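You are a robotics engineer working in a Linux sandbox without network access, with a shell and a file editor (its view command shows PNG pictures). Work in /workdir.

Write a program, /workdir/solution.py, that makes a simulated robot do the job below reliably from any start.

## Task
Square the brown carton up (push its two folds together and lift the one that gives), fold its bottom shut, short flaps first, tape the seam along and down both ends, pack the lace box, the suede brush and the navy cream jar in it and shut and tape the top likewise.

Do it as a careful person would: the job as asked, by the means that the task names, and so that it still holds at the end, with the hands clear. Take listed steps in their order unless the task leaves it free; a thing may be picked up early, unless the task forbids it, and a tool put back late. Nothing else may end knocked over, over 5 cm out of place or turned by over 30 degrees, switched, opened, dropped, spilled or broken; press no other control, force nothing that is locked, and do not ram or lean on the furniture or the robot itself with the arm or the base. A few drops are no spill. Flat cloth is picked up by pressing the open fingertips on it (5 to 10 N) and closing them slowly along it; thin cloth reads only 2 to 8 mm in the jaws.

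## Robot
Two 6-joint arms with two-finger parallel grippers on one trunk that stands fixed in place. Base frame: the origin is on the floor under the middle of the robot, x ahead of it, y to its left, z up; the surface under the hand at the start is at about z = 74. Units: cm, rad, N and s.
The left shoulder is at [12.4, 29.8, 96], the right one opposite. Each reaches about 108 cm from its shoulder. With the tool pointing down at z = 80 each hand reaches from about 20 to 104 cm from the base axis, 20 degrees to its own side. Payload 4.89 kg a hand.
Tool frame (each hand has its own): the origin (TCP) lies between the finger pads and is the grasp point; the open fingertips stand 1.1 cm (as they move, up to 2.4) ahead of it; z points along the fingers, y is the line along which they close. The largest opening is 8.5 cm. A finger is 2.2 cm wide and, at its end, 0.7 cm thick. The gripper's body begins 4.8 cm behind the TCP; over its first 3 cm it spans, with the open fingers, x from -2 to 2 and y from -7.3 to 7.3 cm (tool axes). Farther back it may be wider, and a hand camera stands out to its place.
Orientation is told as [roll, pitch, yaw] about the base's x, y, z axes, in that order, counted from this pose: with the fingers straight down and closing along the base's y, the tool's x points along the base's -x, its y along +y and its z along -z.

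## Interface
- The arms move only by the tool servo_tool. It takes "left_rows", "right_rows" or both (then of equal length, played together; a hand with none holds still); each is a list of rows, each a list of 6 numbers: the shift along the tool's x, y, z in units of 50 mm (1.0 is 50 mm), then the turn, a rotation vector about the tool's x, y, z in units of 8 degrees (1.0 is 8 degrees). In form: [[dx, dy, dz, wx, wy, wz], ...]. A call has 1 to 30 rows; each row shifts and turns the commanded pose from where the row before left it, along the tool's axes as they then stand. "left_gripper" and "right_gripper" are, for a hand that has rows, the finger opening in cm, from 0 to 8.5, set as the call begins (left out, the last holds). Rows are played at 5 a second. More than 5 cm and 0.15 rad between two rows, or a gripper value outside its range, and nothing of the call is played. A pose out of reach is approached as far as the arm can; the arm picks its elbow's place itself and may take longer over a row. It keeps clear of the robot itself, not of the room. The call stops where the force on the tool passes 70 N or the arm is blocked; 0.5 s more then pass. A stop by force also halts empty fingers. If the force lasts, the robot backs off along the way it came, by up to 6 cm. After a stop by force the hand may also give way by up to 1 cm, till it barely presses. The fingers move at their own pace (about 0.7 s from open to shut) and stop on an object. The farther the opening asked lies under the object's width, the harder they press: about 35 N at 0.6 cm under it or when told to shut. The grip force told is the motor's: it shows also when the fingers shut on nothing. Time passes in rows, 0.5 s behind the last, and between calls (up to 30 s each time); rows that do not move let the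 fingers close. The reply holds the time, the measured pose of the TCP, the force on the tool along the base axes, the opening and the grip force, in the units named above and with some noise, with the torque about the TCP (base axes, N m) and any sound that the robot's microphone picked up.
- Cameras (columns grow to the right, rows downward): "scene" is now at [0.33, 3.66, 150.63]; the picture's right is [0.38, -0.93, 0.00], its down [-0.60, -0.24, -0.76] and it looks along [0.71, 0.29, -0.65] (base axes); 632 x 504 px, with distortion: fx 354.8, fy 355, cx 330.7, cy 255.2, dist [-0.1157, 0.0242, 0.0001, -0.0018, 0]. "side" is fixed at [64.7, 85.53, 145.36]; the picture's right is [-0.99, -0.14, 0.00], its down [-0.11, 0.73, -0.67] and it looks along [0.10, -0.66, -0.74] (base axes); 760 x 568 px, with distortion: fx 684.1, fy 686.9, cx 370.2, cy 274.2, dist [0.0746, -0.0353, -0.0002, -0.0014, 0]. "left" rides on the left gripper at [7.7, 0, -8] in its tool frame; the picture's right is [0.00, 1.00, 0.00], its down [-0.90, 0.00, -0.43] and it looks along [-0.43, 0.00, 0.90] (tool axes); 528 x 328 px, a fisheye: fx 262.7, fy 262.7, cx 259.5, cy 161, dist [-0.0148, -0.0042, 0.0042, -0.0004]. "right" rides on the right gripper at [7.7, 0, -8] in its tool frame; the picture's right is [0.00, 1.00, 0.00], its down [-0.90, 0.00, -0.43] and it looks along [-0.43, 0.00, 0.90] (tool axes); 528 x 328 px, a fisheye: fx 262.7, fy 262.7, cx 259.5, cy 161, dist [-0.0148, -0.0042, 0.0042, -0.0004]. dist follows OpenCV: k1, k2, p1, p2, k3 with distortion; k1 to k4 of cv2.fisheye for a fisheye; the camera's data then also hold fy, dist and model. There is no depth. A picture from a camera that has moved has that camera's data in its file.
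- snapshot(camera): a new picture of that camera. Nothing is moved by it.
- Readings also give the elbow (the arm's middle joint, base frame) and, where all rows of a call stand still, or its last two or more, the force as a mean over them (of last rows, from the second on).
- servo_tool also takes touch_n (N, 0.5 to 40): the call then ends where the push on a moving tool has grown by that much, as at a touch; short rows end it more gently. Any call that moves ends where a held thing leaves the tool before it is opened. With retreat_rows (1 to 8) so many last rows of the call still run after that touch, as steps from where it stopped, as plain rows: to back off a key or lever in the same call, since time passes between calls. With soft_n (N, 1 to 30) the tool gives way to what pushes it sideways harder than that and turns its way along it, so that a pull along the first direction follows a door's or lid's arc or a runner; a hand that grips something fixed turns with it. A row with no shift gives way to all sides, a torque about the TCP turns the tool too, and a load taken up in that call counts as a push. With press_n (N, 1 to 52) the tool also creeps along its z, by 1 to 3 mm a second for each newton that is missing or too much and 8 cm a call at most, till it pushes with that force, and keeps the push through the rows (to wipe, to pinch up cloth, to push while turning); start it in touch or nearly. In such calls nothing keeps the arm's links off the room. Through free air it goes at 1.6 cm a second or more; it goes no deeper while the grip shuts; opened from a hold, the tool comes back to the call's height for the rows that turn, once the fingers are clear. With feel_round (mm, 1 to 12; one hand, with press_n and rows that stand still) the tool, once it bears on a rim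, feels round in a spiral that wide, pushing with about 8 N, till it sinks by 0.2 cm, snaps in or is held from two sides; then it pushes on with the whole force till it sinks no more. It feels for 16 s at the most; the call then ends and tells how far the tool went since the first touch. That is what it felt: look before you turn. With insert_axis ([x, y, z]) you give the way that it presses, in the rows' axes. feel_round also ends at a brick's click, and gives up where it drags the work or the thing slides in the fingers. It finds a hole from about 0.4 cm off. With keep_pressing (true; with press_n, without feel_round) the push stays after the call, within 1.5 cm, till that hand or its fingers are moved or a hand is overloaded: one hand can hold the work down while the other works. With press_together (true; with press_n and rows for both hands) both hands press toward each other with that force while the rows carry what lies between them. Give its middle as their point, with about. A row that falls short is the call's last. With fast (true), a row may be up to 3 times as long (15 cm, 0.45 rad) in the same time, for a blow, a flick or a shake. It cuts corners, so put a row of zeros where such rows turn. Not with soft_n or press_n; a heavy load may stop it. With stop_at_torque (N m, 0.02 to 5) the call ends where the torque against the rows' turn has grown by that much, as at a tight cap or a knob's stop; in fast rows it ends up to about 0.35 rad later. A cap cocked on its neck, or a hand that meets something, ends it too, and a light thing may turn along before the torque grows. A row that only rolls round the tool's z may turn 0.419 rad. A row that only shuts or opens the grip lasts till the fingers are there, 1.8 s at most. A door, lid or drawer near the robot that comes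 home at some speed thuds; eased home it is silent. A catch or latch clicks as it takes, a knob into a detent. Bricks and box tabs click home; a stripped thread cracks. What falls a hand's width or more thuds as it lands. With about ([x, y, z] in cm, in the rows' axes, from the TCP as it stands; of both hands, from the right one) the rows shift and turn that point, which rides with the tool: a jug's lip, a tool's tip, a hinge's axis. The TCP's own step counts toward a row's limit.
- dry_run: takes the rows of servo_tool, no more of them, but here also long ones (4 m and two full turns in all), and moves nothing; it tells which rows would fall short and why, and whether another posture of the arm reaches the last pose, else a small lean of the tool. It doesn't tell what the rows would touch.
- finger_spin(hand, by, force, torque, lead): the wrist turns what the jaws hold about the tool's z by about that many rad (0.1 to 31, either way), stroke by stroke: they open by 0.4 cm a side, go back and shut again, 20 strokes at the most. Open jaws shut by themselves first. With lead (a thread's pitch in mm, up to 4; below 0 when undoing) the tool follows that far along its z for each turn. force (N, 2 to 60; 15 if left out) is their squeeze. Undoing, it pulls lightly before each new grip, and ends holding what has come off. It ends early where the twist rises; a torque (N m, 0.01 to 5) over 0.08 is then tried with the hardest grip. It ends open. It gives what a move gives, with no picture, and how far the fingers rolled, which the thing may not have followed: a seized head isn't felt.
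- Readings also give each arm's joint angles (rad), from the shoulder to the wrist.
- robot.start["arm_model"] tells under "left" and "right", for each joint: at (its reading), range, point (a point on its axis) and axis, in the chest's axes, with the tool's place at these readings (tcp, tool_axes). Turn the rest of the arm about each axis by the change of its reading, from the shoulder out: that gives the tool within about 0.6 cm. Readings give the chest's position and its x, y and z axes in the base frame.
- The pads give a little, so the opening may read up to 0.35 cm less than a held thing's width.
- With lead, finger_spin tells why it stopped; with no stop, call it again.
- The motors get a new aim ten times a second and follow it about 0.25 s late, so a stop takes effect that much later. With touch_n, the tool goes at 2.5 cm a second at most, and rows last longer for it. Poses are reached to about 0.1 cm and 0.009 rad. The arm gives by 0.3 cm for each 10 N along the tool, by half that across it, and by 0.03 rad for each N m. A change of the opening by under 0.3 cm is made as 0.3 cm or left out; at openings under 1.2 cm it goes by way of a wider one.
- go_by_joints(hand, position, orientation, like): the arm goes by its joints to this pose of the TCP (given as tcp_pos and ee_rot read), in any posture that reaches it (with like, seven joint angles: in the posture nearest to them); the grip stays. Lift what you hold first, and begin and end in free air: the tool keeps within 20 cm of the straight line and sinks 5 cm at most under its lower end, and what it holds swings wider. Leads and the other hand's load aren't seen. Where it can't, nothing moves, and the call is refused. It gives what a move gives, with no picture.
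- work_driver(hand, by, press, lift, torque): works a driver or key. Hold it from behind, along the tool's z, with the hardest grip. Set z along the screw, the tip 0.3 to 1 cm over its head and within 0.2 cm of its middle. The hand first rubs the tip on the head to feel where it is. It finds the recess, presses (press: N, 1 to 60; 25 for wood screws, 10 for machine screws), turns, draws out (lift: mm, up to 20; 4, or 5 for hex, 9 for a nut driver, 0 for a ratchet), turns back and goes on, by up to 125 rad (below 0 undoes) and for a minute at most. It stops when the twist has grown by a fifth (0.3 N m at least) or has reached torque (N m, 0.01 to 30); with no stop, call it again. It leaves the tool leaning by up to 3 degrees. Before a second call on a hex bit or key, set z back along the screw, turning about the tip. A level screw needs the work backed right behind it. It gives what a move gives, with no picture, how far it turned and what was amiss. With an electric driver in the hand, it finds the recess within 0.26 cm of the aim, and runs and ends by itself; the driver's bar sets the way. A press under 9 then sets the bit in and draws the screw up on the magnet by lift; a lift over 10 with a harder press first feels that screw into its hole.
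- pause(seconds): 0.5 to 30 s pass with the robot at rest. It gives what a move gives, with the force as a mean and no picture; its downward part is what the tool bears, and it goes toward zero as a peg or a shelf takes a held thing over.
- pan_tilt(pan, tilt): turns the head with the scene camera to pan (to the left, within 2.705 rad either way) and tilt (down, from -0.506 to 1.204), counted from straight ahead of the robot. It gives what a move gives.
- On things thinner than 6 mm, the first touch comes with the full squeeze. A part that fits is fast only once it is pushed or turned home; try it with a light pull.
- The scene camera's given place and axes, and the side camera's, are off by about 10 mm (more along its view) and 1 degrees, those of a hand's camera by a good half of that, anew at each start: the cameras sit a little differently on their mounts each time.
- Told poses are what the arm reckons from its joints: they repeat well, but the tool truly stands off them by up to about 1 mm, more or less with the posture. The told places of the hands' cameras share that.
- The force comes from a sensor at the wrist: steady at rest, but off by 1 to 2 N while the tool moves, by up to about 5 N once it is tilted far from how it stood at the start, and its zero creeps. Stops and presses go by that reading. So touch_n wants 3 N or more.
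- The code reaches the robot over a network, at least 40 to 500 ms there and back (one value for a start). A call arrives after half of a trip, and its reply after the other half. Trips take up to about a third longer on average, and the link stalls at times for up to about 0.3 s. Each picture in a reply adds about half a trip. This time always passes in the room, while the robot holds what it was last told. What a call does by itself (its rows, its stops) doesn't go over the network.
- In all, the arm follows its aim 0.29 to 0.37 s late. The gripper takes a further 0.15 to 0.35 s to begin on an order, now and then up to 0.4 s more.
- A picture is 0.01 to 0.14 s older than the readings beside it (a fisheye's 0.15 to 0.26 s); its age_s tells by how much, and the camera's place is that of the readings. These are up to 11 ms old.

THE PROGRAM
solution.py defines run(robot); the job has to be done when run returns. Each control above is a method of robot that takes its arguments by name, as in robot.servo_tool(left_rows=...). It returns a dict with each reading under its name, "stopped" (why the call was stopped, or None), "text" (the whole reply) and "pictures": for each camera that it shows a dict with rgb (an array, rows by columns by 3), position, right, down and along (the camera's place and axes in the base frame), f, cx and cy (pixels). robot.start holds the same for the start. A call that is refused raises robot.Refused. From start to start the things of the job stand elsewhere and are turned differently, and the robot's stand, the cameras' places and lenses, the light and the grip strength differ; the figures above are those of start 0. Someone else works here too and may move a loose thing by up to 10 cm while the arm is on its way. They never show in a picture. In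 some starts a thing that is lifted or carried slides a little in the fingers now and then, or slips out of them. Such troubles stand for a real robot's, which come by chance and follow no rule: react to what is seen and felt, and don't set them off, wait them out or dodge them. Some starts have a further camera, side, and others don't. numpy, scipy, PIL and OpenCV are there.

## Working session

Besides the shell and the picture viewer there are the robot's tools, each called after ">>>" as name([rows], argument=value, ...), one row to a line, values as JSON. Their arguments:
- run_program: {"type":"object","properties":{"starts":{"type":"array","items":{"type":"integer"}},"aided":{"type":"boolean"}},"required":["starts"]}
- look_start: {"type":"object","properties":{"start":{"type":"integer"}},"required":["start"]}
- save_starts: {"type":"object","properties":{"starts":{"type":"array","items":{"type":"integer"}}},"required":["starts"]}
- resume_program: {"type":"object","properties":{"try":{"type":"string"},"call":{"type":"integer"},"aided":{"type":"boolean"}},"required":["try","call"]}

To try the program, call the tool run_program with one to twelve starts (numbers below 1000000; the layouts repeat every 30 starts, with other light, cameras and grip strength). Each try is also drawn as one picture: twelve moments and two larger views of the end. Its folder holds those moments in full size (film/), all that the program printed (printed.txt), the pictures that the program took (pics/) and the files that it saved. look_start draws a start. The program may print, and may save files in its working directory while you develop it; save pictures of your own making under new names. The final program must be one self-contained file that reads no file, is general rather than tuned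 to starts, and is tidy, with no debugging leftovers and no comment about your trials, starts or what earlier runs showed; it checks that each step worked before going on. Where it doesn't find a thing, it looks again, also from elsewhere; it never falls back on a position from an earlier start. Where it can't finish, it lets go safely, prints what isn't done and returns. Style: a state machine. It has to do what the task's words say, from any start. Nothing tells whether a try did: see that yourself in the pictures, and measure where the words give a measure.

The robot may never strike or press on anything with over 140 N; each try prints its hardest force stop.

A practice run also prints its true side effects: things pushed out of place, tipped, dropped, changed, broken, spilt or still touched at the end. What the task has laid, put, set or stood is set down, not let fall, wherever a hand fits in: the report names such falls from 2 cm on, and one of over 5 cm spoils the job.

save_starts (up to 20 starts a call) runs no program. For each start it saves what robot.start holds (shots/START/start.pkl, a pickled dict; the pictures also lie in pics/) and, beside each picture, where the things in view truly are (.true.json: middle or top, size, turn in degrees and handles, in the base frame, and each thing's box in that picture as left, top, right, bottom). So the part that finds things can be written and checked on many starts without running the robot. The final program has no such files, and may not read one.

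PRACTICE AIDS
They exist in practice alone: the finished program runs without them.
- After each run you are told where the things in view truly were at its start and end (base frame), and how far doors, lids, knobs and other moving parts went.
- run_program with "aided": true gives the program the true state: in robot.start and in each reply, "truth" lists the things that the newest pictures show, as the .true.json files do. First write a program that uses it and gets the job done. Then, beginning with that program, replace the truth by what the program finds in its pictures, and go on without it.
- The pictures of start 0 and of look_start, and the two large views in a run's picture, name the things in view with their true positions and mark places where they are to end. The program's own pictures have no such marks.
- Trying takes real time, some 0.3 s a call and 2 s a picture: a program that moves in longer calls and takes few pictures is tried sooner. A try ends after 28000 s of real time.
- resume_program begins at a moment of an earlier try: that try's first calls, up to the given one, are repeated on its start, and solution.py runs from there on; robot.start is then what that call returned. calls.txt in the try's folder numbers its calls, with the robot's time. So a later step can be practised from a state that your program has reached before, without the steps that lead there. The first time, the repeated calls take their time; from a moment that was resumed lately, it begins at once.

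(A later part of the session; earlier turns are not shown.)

View /workdir/tmp/m1.png

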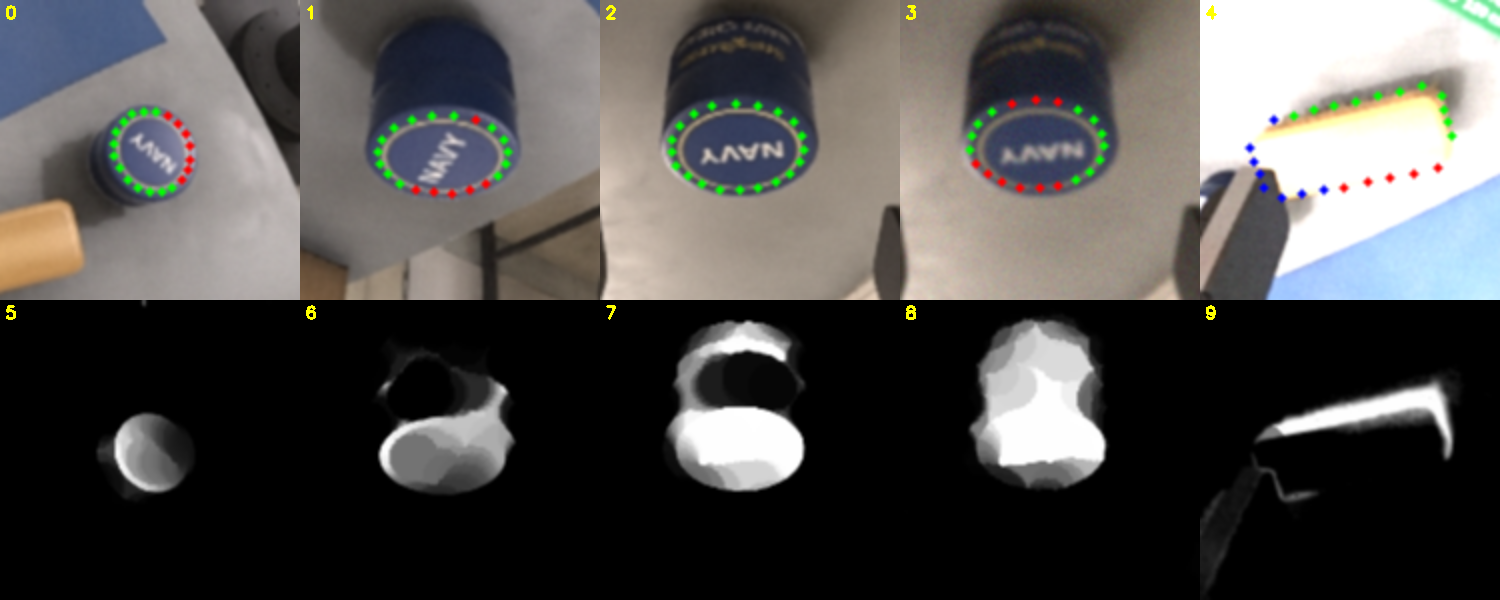

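```bash
cd /workdir && wc -l src/*.py && cat b.sh clean.sh && ls runs | tail -15 && cat src/c_vision.py
```

```text
   167 src/a_geometry.py
   212 src/b_robot.py
   265 src/c_vision.py
   173 src/d_things.py
    83 src/dev.py
  1054 src/e_job.py
  1954 total
# usage: sh b.sh [stop] [try call [state]]
cd /workdir; cat src/a_geometry.py src/b_robot.py src/c_vision.py src/d_things.py src/e_job.py src/dev.py > solution.py
python3 - "$@" <<'PY'
import sys,json
a=sys.argv[1:]+[None]*4
json.dump({'stop':a[0],'try':a[1],'call':int(a[2] or 0),'state':a[3]},open('/workdir/tmp/cfg.json','w'))
PY
python3 -m pyflakes solution.py 2>/dev/null | head; python3 -c "import ast;ast.parse(open('solution.py').read())"
cd /workdir; cat src/a_geometry.py src/b_robot.py src/c_vision.py src/d_things.py src/e_job.py > solution.py; python3 -m pyflakes solution.py 2>/dev/null; python3 -c "import ast;ast.parse(open('solution.py').read())"; wc solution.py
062_start142
062_start143
063_start142
064_start144
064_start145
064_start146
064_start147
064_start148
064_start149
064_start157
064_start159
064_start164
064_start167
064_start172
064_start174


# ---------------------------------------------------------------- vision

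# Each tint is log(R/G) and log(B/G) under white light, and how far off that direction a colour may lie.
TINTS = {'brown': (0.19, -0.27, 0.13), 'green': (-0.36, -0.2, 0.17), 'navy': (-0.15, 0.34, 0.2),
         'blue': (-0.22, 0.32, 0.2), 'red': (0.8, -0.06, 0.25), 'orange': (0.42, -0.52, 0.25)}
# Ways in which a small thing stands out from what it lies on, as weights of log(R/G), log(B/G) and log(G).
CONTRASTS = {'browner': (2.2, -2.2, 0), 'bluer': (0, 3, 0), 'purpler': (10, 7, 0), 'lighter': (0, 0, 1.8)}


def round_kernel(size):
    return cv2.getStructuringElement(cv2.MORPH_ELLIPSE, (size, size))


class View:
    """A picture of a hand's camera, as maps of how much each pixel is of a tint."""

    def __init__(self, picture, hand, tool, opening):
        self.hand, self.tool = hand, tool
        self.told = np.array(picture['position'], float)
        u, _, vt = np.linalg.svd(np.column_stack([picture['right'], picture['down'], picture['along']]))
        self.position, self.axes = self.told, u @ vt
        self.told_axes = self.axes
        self.focal, self.middle = vec(picture['f'], picture['fy']), vec(picture['cx'], picture['cy'])
        self.lens = np.array(picture['dist'][:4], float)
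        rgb = cv2.GaussianBlur(np.asarray(picture['rgb'], np.float32), (0, 0), 0.7)
        self.seen = self.free_of_fingers(rgb.shape[:2], opening)
        red, green, blue = np.log(rgb + 4).transpose(2, 0, 1)
        colour = np.dstack([red - green, blue - green])
        plain = (self.seen > 0) & (rgb.min(-1) > 40) & (rgb.max(-1) < 250)
        grey = np.zeros(2)
        for tolerance in (0.2, 0.12, 0.08):
            near = plain & (np.linalg.norm(colour - grey, axis=-1) < tolerance)
            grey = np.median(colour[near], axis=0) if near.sum() > 500 else grey
        colour = (colour - grey) * (rgb.min(-1) < 245)[..., None]
        # Where red is overexposed, it is taken to be as strong as the lack of blue makes it in card, wood and tape.
        colour[..., 0] = np.maximum(colour[..., 0], np.where(rgb[..., 0] > 245, -0.75 * colour[..., 1], -np.inf))
        self.colour, self.light = colour.astype(np.float32), green
        self.maps = {}

    def free_of_fingers(self, shape, opening):
        rows, columns = np.indices(shape)
        seen = (np.hypot(columns - self.middle[0], rows - self.middle[1]) < 255).astype(np.uint8)
        balls = hand_balls(opening)
        for side in (1, -1):
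            finger = balls[(balls[:, 1] * side > 0) & (balls[:, 2] > -7.5)]
            rim = np.vstack([finger[:, :3] + (finger[:, 3:] + 0.45) * d for d in (EX, -EX, EY, -EY, EZ)])
            pixels = self.project(self.tool[0] + rim @ self.tool[1].T)
            cv2.fillConvexPoly(seen, cv2.convexHull(pixels[pixels[:, 0] > -900].astype(np.int32)), 0)
        return seen.astype(np.float32)

    def mounted(self, mount):
        """Corrects the told place of the camera by a shift and a turn in its own axes."""
        self.position = self.told + self.told_axes @ mount[:3]
        self.axes = self.told_axes @ cv2.Rodrigues(np.radians(mount[3:]))[0]
        return self

    def project(self, points):
        local = (points - self.position) @ self.axes
        radius = np.hypot(local[..., 0], local[..., 1]) + 1e-9
        angle = np.arctan2(radius, local[..., 2])
        bent = angle * np.polyval(np.r_[self.lens[::-1], 1], angle * angle)
        pixels = local[..., :2] * (bent / radius)[..., None] * self.focal + self.middle
        return np.where(angle[..., None] < 1.5, pixels, -1000).astype(np.float32)

    def tinted(self, tint):
        *colour, spread = TINTS[tint]
        strength = self.colour @ (colour / np.dot(colour, colour))
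        off = np.linalg.norm(self.colour - strength[..., None] * colour, axis=-1)
        like = np.clip(strength, 0, 1) * np.exp(-(off / spread / np.maximum(strength, 1)) ** 4)
        if tint == 'navy':  # the area within the light ring that is printed on the jar's blue lid
            lines = np.clip((cv2.morphologyEx(self.light, cv2.MORPH_TOPHAT, round_kernel(11)) - 0.06) / 0.14, 0, 1)
            lines *= cv2.morphologyEx(like, cv2.MORPH_CLOSE, round_kernel(11)) ** 2
            return cv2.morphologyEx(lines, cv2.MORPH_CLOSE, round_kernel(23))
        if tint == 'orange':  # stronger than brown card
            return like * np.clip((strength - 0.7) / 0.25, 0, 1)
        return like

    def standing_out(self, contrast):
        size = int(6 * self.focal[0] / (self.position[2] - TABLE - 3)) | 1
        level = cv2.GaussianBlur(np.dstack([self.colour, self.light]) @ np.float32(CONTRASTS[contrast]), (0, 0), 1.2)
        level = cv2.morphologyEx(level, cv2.MORPH_CLOSE, round_kernel(size // 8 | 1))
        return np.minimum(cv2.morphologyEx(level, cv2.MORPH_TOPHAT, np.ones((size, size), np.uint8)), 1.6)

    def likeness(self, tint):
        if tint not in self.maps:
            self.maps[tint] = (self.tinted if tint in TINTS else self.standing_out)(tint).astype(np.float32)
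        return self.maps[tint]

    def sample(self, image, points):
        """An image's values at points of the room, and whether each is in sight."""
        pixels = self.project(points).reshape(-1, 2)
        values = map_coordinates(image, pixels.T[::-1], order=1)
        seen = map_coordinates(self.seen, pixels.T[::-1], order=0) > 0
        return values.reshape(points.shape[:-1]), seen.reshape(points.shape[:-1])


# Points round an upright prism of one tint, with their outward normals; it reaches from `low` to `high`.
# An edge within `tolerance` supports a fit; at least the share `in_sight` of the points is expected to show.
Outline = namedtuple('Outline', 'tint points normals low high tolerance in_sight', defaults=[0.35, 0.0])
Fit = namedtuple('Fit', 'x y yaw support')


def oblong(tint, length, width, low, high, centre=(0, 0)):
    points, normals = [], []
    for normal, half, span in (((1, 0), length / 2, width), ((0, 1), width / 2, length)):
        offsets = np.linspace(-0.5, 0.5, int(np.clip(span / 1.2, 4, 16))) * (span - min(0.4 * span, 1.6))
        for sign, offset in itertools.product((1, -1), offsets):
            normals.append(sign * vec(*normal))
            points.append(centre + normals[-1] * half + offset * vec(*normal[::-1]))
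    return Outline(tint, np.array(points), np.array(normals), low, high)


def disc(tint, radius, low, high, centre=(0, 0), angles=range(0, 360, 18)):
    normals = np.array([(cos(angle), sin(angle)) for angle in angles])
    return Outline(tint, centre + radius * normals, normals, low, high)


def silhouette(outline, places, view):
    """The points and normals of an outline as the view sees it, for each of the places (x, y, yaw)."""
    c, s = np.cos(np.radians(places[:, 2:])), np.sin(np.radians(places[:, 2:]))

    def turned(v):
        return np.stack([c * v[:, 0] - s * v[:, 1], s * v[:, 0] + c * v[:, 1], 0 * c * v[:, 0]], axis=-1)

    points, normals = turned(outline.points) + (places * (1, 1, 0))[:, None], turned(outline.normals)
    facing = ((view.position - points) * normals).sum(-1) > 0
    points[..., 2] = TABLE + np.where(facing, outline.low, outline.high)
    return points, normals


def search(views, shape, area, yaws, step, taken):
    """The few places within an area at which the outlines of a shape best match the views."""
    first = shape[0]
    grid = np.array([area.at(x, y, np.mean(first.high)) for x in np.arange(-area.length / 2, area.length / 2, step)
                     for y in np.arange(-area.width / 2, area.width / 2, step)])
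    votes = [view.sample(cv2.blur(view.likeness(first.tint), (9, 9)), grid) for view in views]
    likely = sum(like * seen for like, seen in votes) > 0.2 * sum(seen for _, seen in votes)
    for block in taken:
        likely &= block._replace(height=50).distance(grid) > 1
    places = np.array([(*(point - rot(EZ, yaw) @ np.r_[first.points.mean(0), 0])[:2], yaw)
                       for yaw in yaws for point in grid[likely]]).reshape(-1, 3)
    score, count = np.zeros(len(places)), np.zeros(len(places))
    for view, outline in itertools.product(views, shape):
        points, normals = silhouette(outline, places, view)
        inner, seen = view.sample(view.likeness(outline.tint), points - 0.8 * step * normals)
        outer, also = view.sample(view.likeness(outline.tint), points + 0.8 * step * normals)
        score += ((inner - outer) * seen * also).sum(1)
        count += (0.3 + 0.7 * seen * also).sum(1)
    best = []
    for place in places[np.argsort(-score / count)[:300]]:
        if len(best) < 3 and all(np.hypot(*(place - other)[:2]) > 2.5 * step for other in best):
            best.append(place)
    return best


def edges(view, outline, place, window):
    """Looks across an outline for the tint's edge. Gives the rays to it and which points are seen and found."""
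    (points,), (normals,) = silhouette(outline, place[None], view)
    offsets = np.arange(-window - 0.4, window + 0.41, 0.05)
    profile, seen = view.sample(view.likeness(outline.tint), points[:, None] + offsets[:, None] * normals[:, None])
    kernel = np.r_[np.linspace(0.5, 1.5, 8), 0, np.linspace(-1.5, -0.5, 8)] / 8
    drop = np.lib.stride_tricks.sliding_window_view(profile, 17, axis=1) @ kernel
    peak = (drop * np.exp(-0.3 * (offsets[8:-8] / window) ** 2)).argmax(1)
    seen = seen.all(1)
    found = seen & (drop[np.arange(len(peak)), peak] > 0.3) & (peak > 0) & (peak < drop.shape[1] - 1)
    return (points + offsets[8 + peak, None] * normals - view.position) @ view.axes, seen, found


def refine(views, shape, place, windows=(0.9, 0.6, 0.5), mount=None):
    """Fits a shape to the edges near a place. Given a mount, it is fitted too, in place."""
    pairs = list(itertools.product(views, shape))
    for window in windows:
        measured = [edges(view, outline, place, window) for view, outline in pairs]

        def misses(values):
            parts = []
            for (view, outline), (rays, _, found) in zip(pairs, measured):
                if mount is not None:
                    view.mounted(values[3:])
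                (points,), (normals,) = silhouette(outline, values[None, :3], view)
                rays = rays @ view.axes.T
                hits = view.position + rays * (points[:, 2:] - view.position[2]) / rays[:, 2:]
                parts.append(((hits - points) * normals).sum(1)[found])
            return np.concatenate(parts)

        def cost(values):
            miss = misses(values)
            return np.r_[np.sign(miss) * 0.2 * np.sqrt(np.log1p((miss / 0.2) ** 2)),
                         (values[:3] - place) * (0.02, 0.02, 0.002), values[3:] * 0.4]

        values = least_squares(cost, place if mount is None else np.r_[place, mount]).x
        place = values[:3]
        if mount is not None:
            mount[:] = values[3:]
        good = np.abs(misses(values)) < shape[0].tolerance
    normals = np.vstack([outline.normals[found] for (_, outline), (_, _, found) in zip(pairs, measured)])[good]
    held = np.linalg.eigvalsh(normals.T @ normals)[0] >= 3
    expected = sum(max(seen.sum(), shape[0].in_sight * len(seen)) for _, seen, _ in measured)
    return Fit(*place, held * good.sum() / max(expected, 12))


def locate(views, shape, area, yaws, step=0.7, taken=(), plausible=None):
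    """The best plausible fit of a shape within an area, but for the blocks that other things take up."""
    windows = (1.3 * step, max(0.7 * step, 0.6), 0.5)
    fits = [refine(views, shape, place, windows) for place in search(views, shape, area, yaws, step, taken)]
    return max(filter(plausible, fits), key=lambda fit: fit.support, default=Fit(area.x, area.y, 0.0, 0.0))


def darker_than_ground(views, block):
    """Whether what the views show in a block's place is darker than what lies round it."""
    def light(spread):
        rim = oblong(None, block.length + spread, block.width + spread, 0, 0).points
        samples = [view.sample(view.light, np.array([block.at(x, y, block.height) for x, y in rim])) for view in views]
        return np.concatenate([values[seen] for values, seen in samples])

    return np.median(light(-2)) < np.median(light(3))


def slide(before, now, tint, points):
    """How a held thing has turned and shifted in the jaws between two views, from points on it in the tool's axes."""
    def motion(values):
        return vec(values[0], 0, values[1]), rot(EY, values[2])

    values = np.zeros(3)
    for blur in (12, 5, 1.5):
        first, second = (cv2.GaussianBlur(view.likeness(tint), (0, 0), blur) for view in (before, now))
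        wanted, seen = before.sample(first, before.tool[0] + points @ before.tool[1].T)

        def misses(values):
            shift, turn = motion(values)
            like, also = now.sample(second, now.tool[0] + (points @ turn.T + shift) @ now.tool[1].T)
            return np.r_[((like - wanted) * also)[seen], values * (5, 5, 0.02)]

        values = least_squares(lambda v: misses(v - 10), values + 10, diff_step=2e-3, x_scale=(1, 1, 5)).x - 10
    return motion(values)


def mat_corner(views):
    """The x of the blue mat's near side and the y of its left side."""
    xs, ys = np.arange(50, 105, 0.5), np.arange(-25, 25, 0.5)
    points = np.stack(np.broadcast_arrays(xs[:, None], ys, TABLE), axis=-1)
    samples = [view.sample(view.likeness('blue'), points) for view in views]
    blue = sum(like * seen for like, seen in samples) > 0.45 * (sum(seen for _, seen in samples) + 0.3)
    xs, ys = xs[blue.sum(1) > 24], ys[blue.sum(0) > 28]
    if not (xs.size and ys.size):
        raise Trouble('the mat on the table is not seen')
    return xs.min(), ys.max()


def table_edge(views, mat_side):
    """The x of the table's front edge: the line before the mat that is an edge of plain colours in all views."""
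    xs, ys = mat_side + np.arange(-8, -1.2, 0.1), np.arange(-35, 48, 0.5)
    points = np.stack(np.broadcast_arrays(xs[:, None], ys, TABLE), axis=-1)
    votes = np.zeros(len(xs) - 6)
    for view in views:
        light, seen = view.sample(view.light, points)
        tinted, _ = view.sample(np.linalg.norm(view.colour, axis=-1), points)
        plain = cv2.erode((seen & (tinted < 0.2)).astype(np.uint8), np.ones((13, 1)))[3:-3]
        step = cv2.blur((light[6:] - light[:-6]) * plain, (15, 1))
        votes += np.minimum(np.abs(step), 0.12).sum(1) / (plain.sum(1) + 20)
    if votes.max() < 1.25 * np.median(votes):
        raise Trouble('the edge of the table is not seen')
    return xs[3 + votes.argmax()]
```

```bash
cd /workdir && cat src/d_things.py
```

```text
# ---------------------------------------------------------------- the things of the job

# The carton's extent in x, y and z in each stance, and the x and z of the middle of its walls.
STANCES = {'flat': (27.2, 40.9, 1.4, 0.0, 0.7),
           'squared': (27.2, 24.6, 17.6, 0.0, 8.8),
           'bottom open': (17.6, 24.6, 27.2, 0.0, 13.6),
           'bottom half shut': (17.6, 24.6, 27.2, 0.0, 13.6),
           'bottom shut': (17.6, 24.6, 18.9, 0.0, 13.6),
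           'on its side': (18.9, 24.6, 17.6, 4.15, 8.8),
           'top open': (17.6, 24.6, 18.9, 0.0, 5.3),
           'top half shut': (17.6, 24.6, 18.9, 0.0, 5.3),
           'top shut': (17.6, 24.6, 10.6, 0.0, 5.3)}
HALF_WALL, FLAP = 5.1, 8.5


def carton_shape(stance):
    length, width, height = STANCES[stance][:3]
    outline = oblong('brown', length, width, 0.0, height)
    if stance == 'flat':
        y = outline.points[:, 1]
        low, high = np.interp(y, [-20.5, -3.5], [0.6, 0]), np.interp(y, [3.5, 20.5], [1.4, 0.8])
        return [outline._replace(low=low, high=high)]
    if 'half shut' in stance:  # only the long flaps stand up
        return [outline._replace(high=height - FLAP * np.abs(outline.normals[:, 1]), tolerance=0.8)]
    return [outline._replace(tolerance=0.5 if 'shut' in stance else 1.0)]


def walls(carton):
    return [Block(*carton.at(x, y)[:2], carton.yaw, length, width, carton.height) for side in (1, -1)
            for x, y, length, width in ((8.7 * side, 0, 0.4, 24.6), (0, 12.2 * side, 17.6, 0.4))]


def lying_jar(contrast):
    outline = oblong(contrast, 4.8, 4.2, 0.0, 4.8)
    curved = np.abs(outline.normals[:, 0]) > 0
    return outline._replace(low=np.where(curved, 2.4, 0.5), high=np.where(curved, 2.4, 4.3))


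# `lies` are the ways in which an item may lie and be seen; the first is the usual one on the table.
# `slot` is its place in the carton: clear of the short flaps' swing, with room for the hand over it.
# There the hand is turned by `spin` and tilted by `tilt` about the line along which it closes.
Item = namedtuple('Item', 'lies slot spin tilt')
Lie = namedtuple('Lie', 'size shape yaws least_support', defaults=[range(0, 180, 12), 0.55])
BOX = [Lie((8.5, width, height), [oblong('green', 8.5, width, 0.0, height)], least_support=least)
       for width, height, least in ((4.2, 2.6, 0.55), (2.6, 4.2, 0.7))]
BRUSH = [Lie((10.0, 3.6, 4.0), [oblong(tint, 10.1, 3.7, low, 3.8)], least_support=least)
         for tint, low, least in (('brown', 1.5, 0.55), ('browner', 0.5, 0.65), ('lighter', 2.0, 0.52))]
JAR = [Lie((4.8, 4.8, 4.2), [disc('navy', 2.05, 4.2, 4.2)], [0]),
       *(Lie((4.8, 4.5, 4.8), [lying_jar(contrast)], least_support=0.72) for contrast in ('bluer', 'purpler')),
       *(Lie((4.8, 4.8, 4.2), [disc(contrast, 2.4, 0.3, 4.2)], [0], 0.72) for contrast in ('bluer', 'purpler'))]
ITEMS = {'lace box': Item(BOX, (2.3, 3.65), 0, 0), 'suede brush': Item(BRUSH, (2.3, -2.6), 0, 0),
         'navy cream jar': Item(JAR, (-5.15, 1.6), 162, -22)}


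def earlier_items(name):
    return list(ITEMS)[:list(ITEMS).index(name)]


def fallen_gun(size, *shape):
    return Lie(size, [part._replace(tolerance=0.6, in_sight=0.9) for part in shape], range(0, 360, 8), 0.64)


# The tape gun as it lies, in its own axes: x from handle to nose, z up from the table.
GUN = 'tape gun'
GUN_SHAPE = [oblong('red', 12.4, 2.2, 1.3, 4.5, (-9.15, -1.8)), disc('red', 3.6, 5.3, 5.3, (3.8, 1.0))]
GUN_LIE = Lie((30.7, 12.5, 5.8), GUN_SHAPE, range(-60, 61, 6))
# After a fall it may rest on other things, and lie right side up, lie overturned or stand on its edge.
UPRIGHT = fallen_gun(GUN_LIE.size, *GUN_SHAPE, disc('orange', 5.25, 0.5, 5.3, (3.8, 1.0), range(0, 360, 24)))
OVERTURNED = fallen_gun(GUN_LIE.size, oblong('red', 10.3, 2.2, 1.3, 4.5, (-10.2, 1.8)),
                        disc('orange', 5.25, 0.5, 5.3, (3.8, -1.0), range(-160, -19, 10)))
ON_EDGE = fallen_gun((30.0, 5.8, 11.0), oblong('red', 11.5, 3.2, 3.0, 5.0, (-8.7, 0)),
                     oblong('orange', 10.5, 4.8, 4.0, 8.0, (3.5, 0)))
GUN_GRIP, GUN_ROLLER, GUN_NOSE = vec(-8.5, -1.8, 2.9), vec(14.15, -5.05, 2.9), 15.3
GUN_TOOL = rot(EY, -45) @ DOWN @ rot(EZ, 180)
GUN_BALLS = np.array([(x, -1.8, 2.9, 2.0) for x in (-13.5, -10, -6.5, -3)]
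                     + [(14, -4.5, 2.9, 2.8), (11, -2.5, 2.9, 2.8)]
                     + [(3.8 + 3 * cos(a), 1 + 3 * sin(a), 2.9, 2.8) for a in range(0, 360, 60)])
GUN_MARKS = np.array([(x, y, 4.4) for x in np.arange(-4.8, -1.8, 0.06) for y in np.arange(-2.2, -1.35, 0.1)]
                     + [(3.8 + r * cos(a), 1 + r * sin(a), 5.3)
                        for r in np.arange(2.4, 4.7, 0.15) for a in range(60, 301, 4)])


def in_hand(points):
    """Points of the gun in the axes of the tool that holds it."""
    return (points[:, :3] - GUN_GRIP) @ GUN_TOOL


def gun_blocks(gun):
    return [Block(*gun.at(-9.35, -1.8)[:2], gun.yaw, 12.0, 2.2, 4.6),
            Block(*gun.at(6, 0)[:2], gun.yaw, 18.7, 12.5, 5.8)]


CLOTH = 2  # the cloth's place among the surroundings


def surroundings(edge, mat):
    """Blocks to keep out of, laid out from the table's front edge and the mat's left edge."""
    card, shoe_stand = region(edge + 43, 160, -90, mat + 56, 32), region(edge + 39, 160, -90, mat - 3, 22)
    cloth, kit = region(edge + 12, edge + 35, -90, mat - 4.5, 4.5), region(edge, 160, -90, mat - 36, 14)
    wall, door_handle = region(-50, 160, mat + 95, 150, 150), region(edge - 12, edge + 3, mat + 89, 150, 33)
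    return [card, shoe_stand, cloth, kit, wall, door_handle]


def work_place(edge, mat):
    """Where the carton stands to be worked on: at the table's edge, in reach of both arms and off the wall."""
    x = edge + 10.5
    return vec(x, min(mat + 34, 32, math.sqrt(97.5 ** 2 - (x - SHOULDER[0]) ** 2) - SHOULDER[1]))


# ---------------------------------------------------------------- poses of the hands

def fingertip(point, axes):
    """Shut fingers whose lowest edge is at the point."""
    return point - axes @ vec(-1.1 * np.clip(8 * axes[2, 0], -1, 1), 0, ahead(0)), axes


def two_fingers(hand, point, tilt, opening=6, turn=np.eye(3)):
    """Open fingers side by side, camera outward, that touch an end of the carton at the point."""
    axes = turn @ rot(EX, -SIDE[hand] * tilt) @ rot(EZ, -SIDE[hand] * 90) @ DOWN
    return point - axes @ vec(-1.1, 0, ahead(opening)), axes


def at_ends(middle, yaw, angle, gap, offset=(-0.5, 1.0)):
    """Both hands at a gap from the carton's ends, off their middle by the offset, tipped with it by the angle."""
    turn = rot(EZ, yaw) @ rot(EY, angle)
    points = {hand: middle + turn @ vec(offset[0], side * (12.3 + gap), offset[1]) for hand, side in SIDE.items()}
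    return {hand: two_fingers(hand, point, 32, 6, turn @ rot(EY, -70)) for hand, point in points.items()}


def one_jaw(point, roll):
    """The right hand, wide open and rolled, with the tip of its lower finger at the point."""
    axes = rot(EX, roll) @ DOWN
    return point - axes @ vec(0, -4.25, ahead(8.5)), axes


def on_corner(hinge, angle, roll, pitch, squeeze=0.4):
    """The right hand, wide open, with a finger on each of the two walls that meet at the rising fold."""
    wall, normal = vec(0, -cos(angle), sin(angle)), vec(0, -sin(angle), -cos(angle))
    axes = rot(EX, roll) @ rot(EY, -pitch) @ DOWN
    lower, upper = (axes @ vec(1.1, y, ahead(8.5)) for y in (-4.25, 4.25))
    fold = hinge + 17 * wall
    levels = normal @ (fold - lower) + 0.35, fold[2] + 0.35 - upper[2], fold[0] - lower[0]
    return np.linalg.solve([normal, EZ, EX], levels) - squeeze * wall, axes


def on_flap(hinge, inward, angle, radius, axes):
    """Shut fingers on the outer face of a flap that is folded in by the angle."""
    along, normal = EZ * cos(angle) + inward * sin(angle), EZ * sin(angle) - inward * cos(angle)
    off = 0.2 + 1.1 * abs(normal @ axes[:, 0]) + 0.7 * abs(normal @ axes[:, 1])
    return hinge + radius * along + off * normal - ahead(0) * axes[:, 2], axes


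def pointing(azimuth, dip):
    """Tool axes that point toward the azimuth and down by the dip, with the camera on top."""
    return rot(EZ, azimuth) @ rot(EY, dip - 90) @ rot(EZ, 180) @ DOWN


def on_item(block, spin, tilt, base):
    """The pose that holds an item which lies on something as thick as the base."""
    axes = rot(EZ, block.yaw + spin) @ rot(EY, tilt) @ DOWN
    low = ahead(block.width) * cos(tilt) + 1.1 * abs(sin(tilt))
    return block.at(z=base + np.clip(1.3, block.height - 3.5, block.height - 2.1) + low), axes


def on_handle(gun, side, spin, tilt=45, along=-8.5, angle=0):
    """The pose that holds the gun's handle, raised by the angle about the nose; side is -1 if it is overturned.

    The gun pivots between the fingers till its handle bears on the palm: at the usual tilt and place, at once.
    """
    grip = rot(EY, angle) @ vec(along - GUN_NOSE, 0, 2.9) + (GUN_NOSE, -1.8 * side, 0)
    return gun.at(*grip), rot(EZ, gun.yaw) @ rot(EY, -tilt) @ rot(EZ, spin) @ DOWN
```

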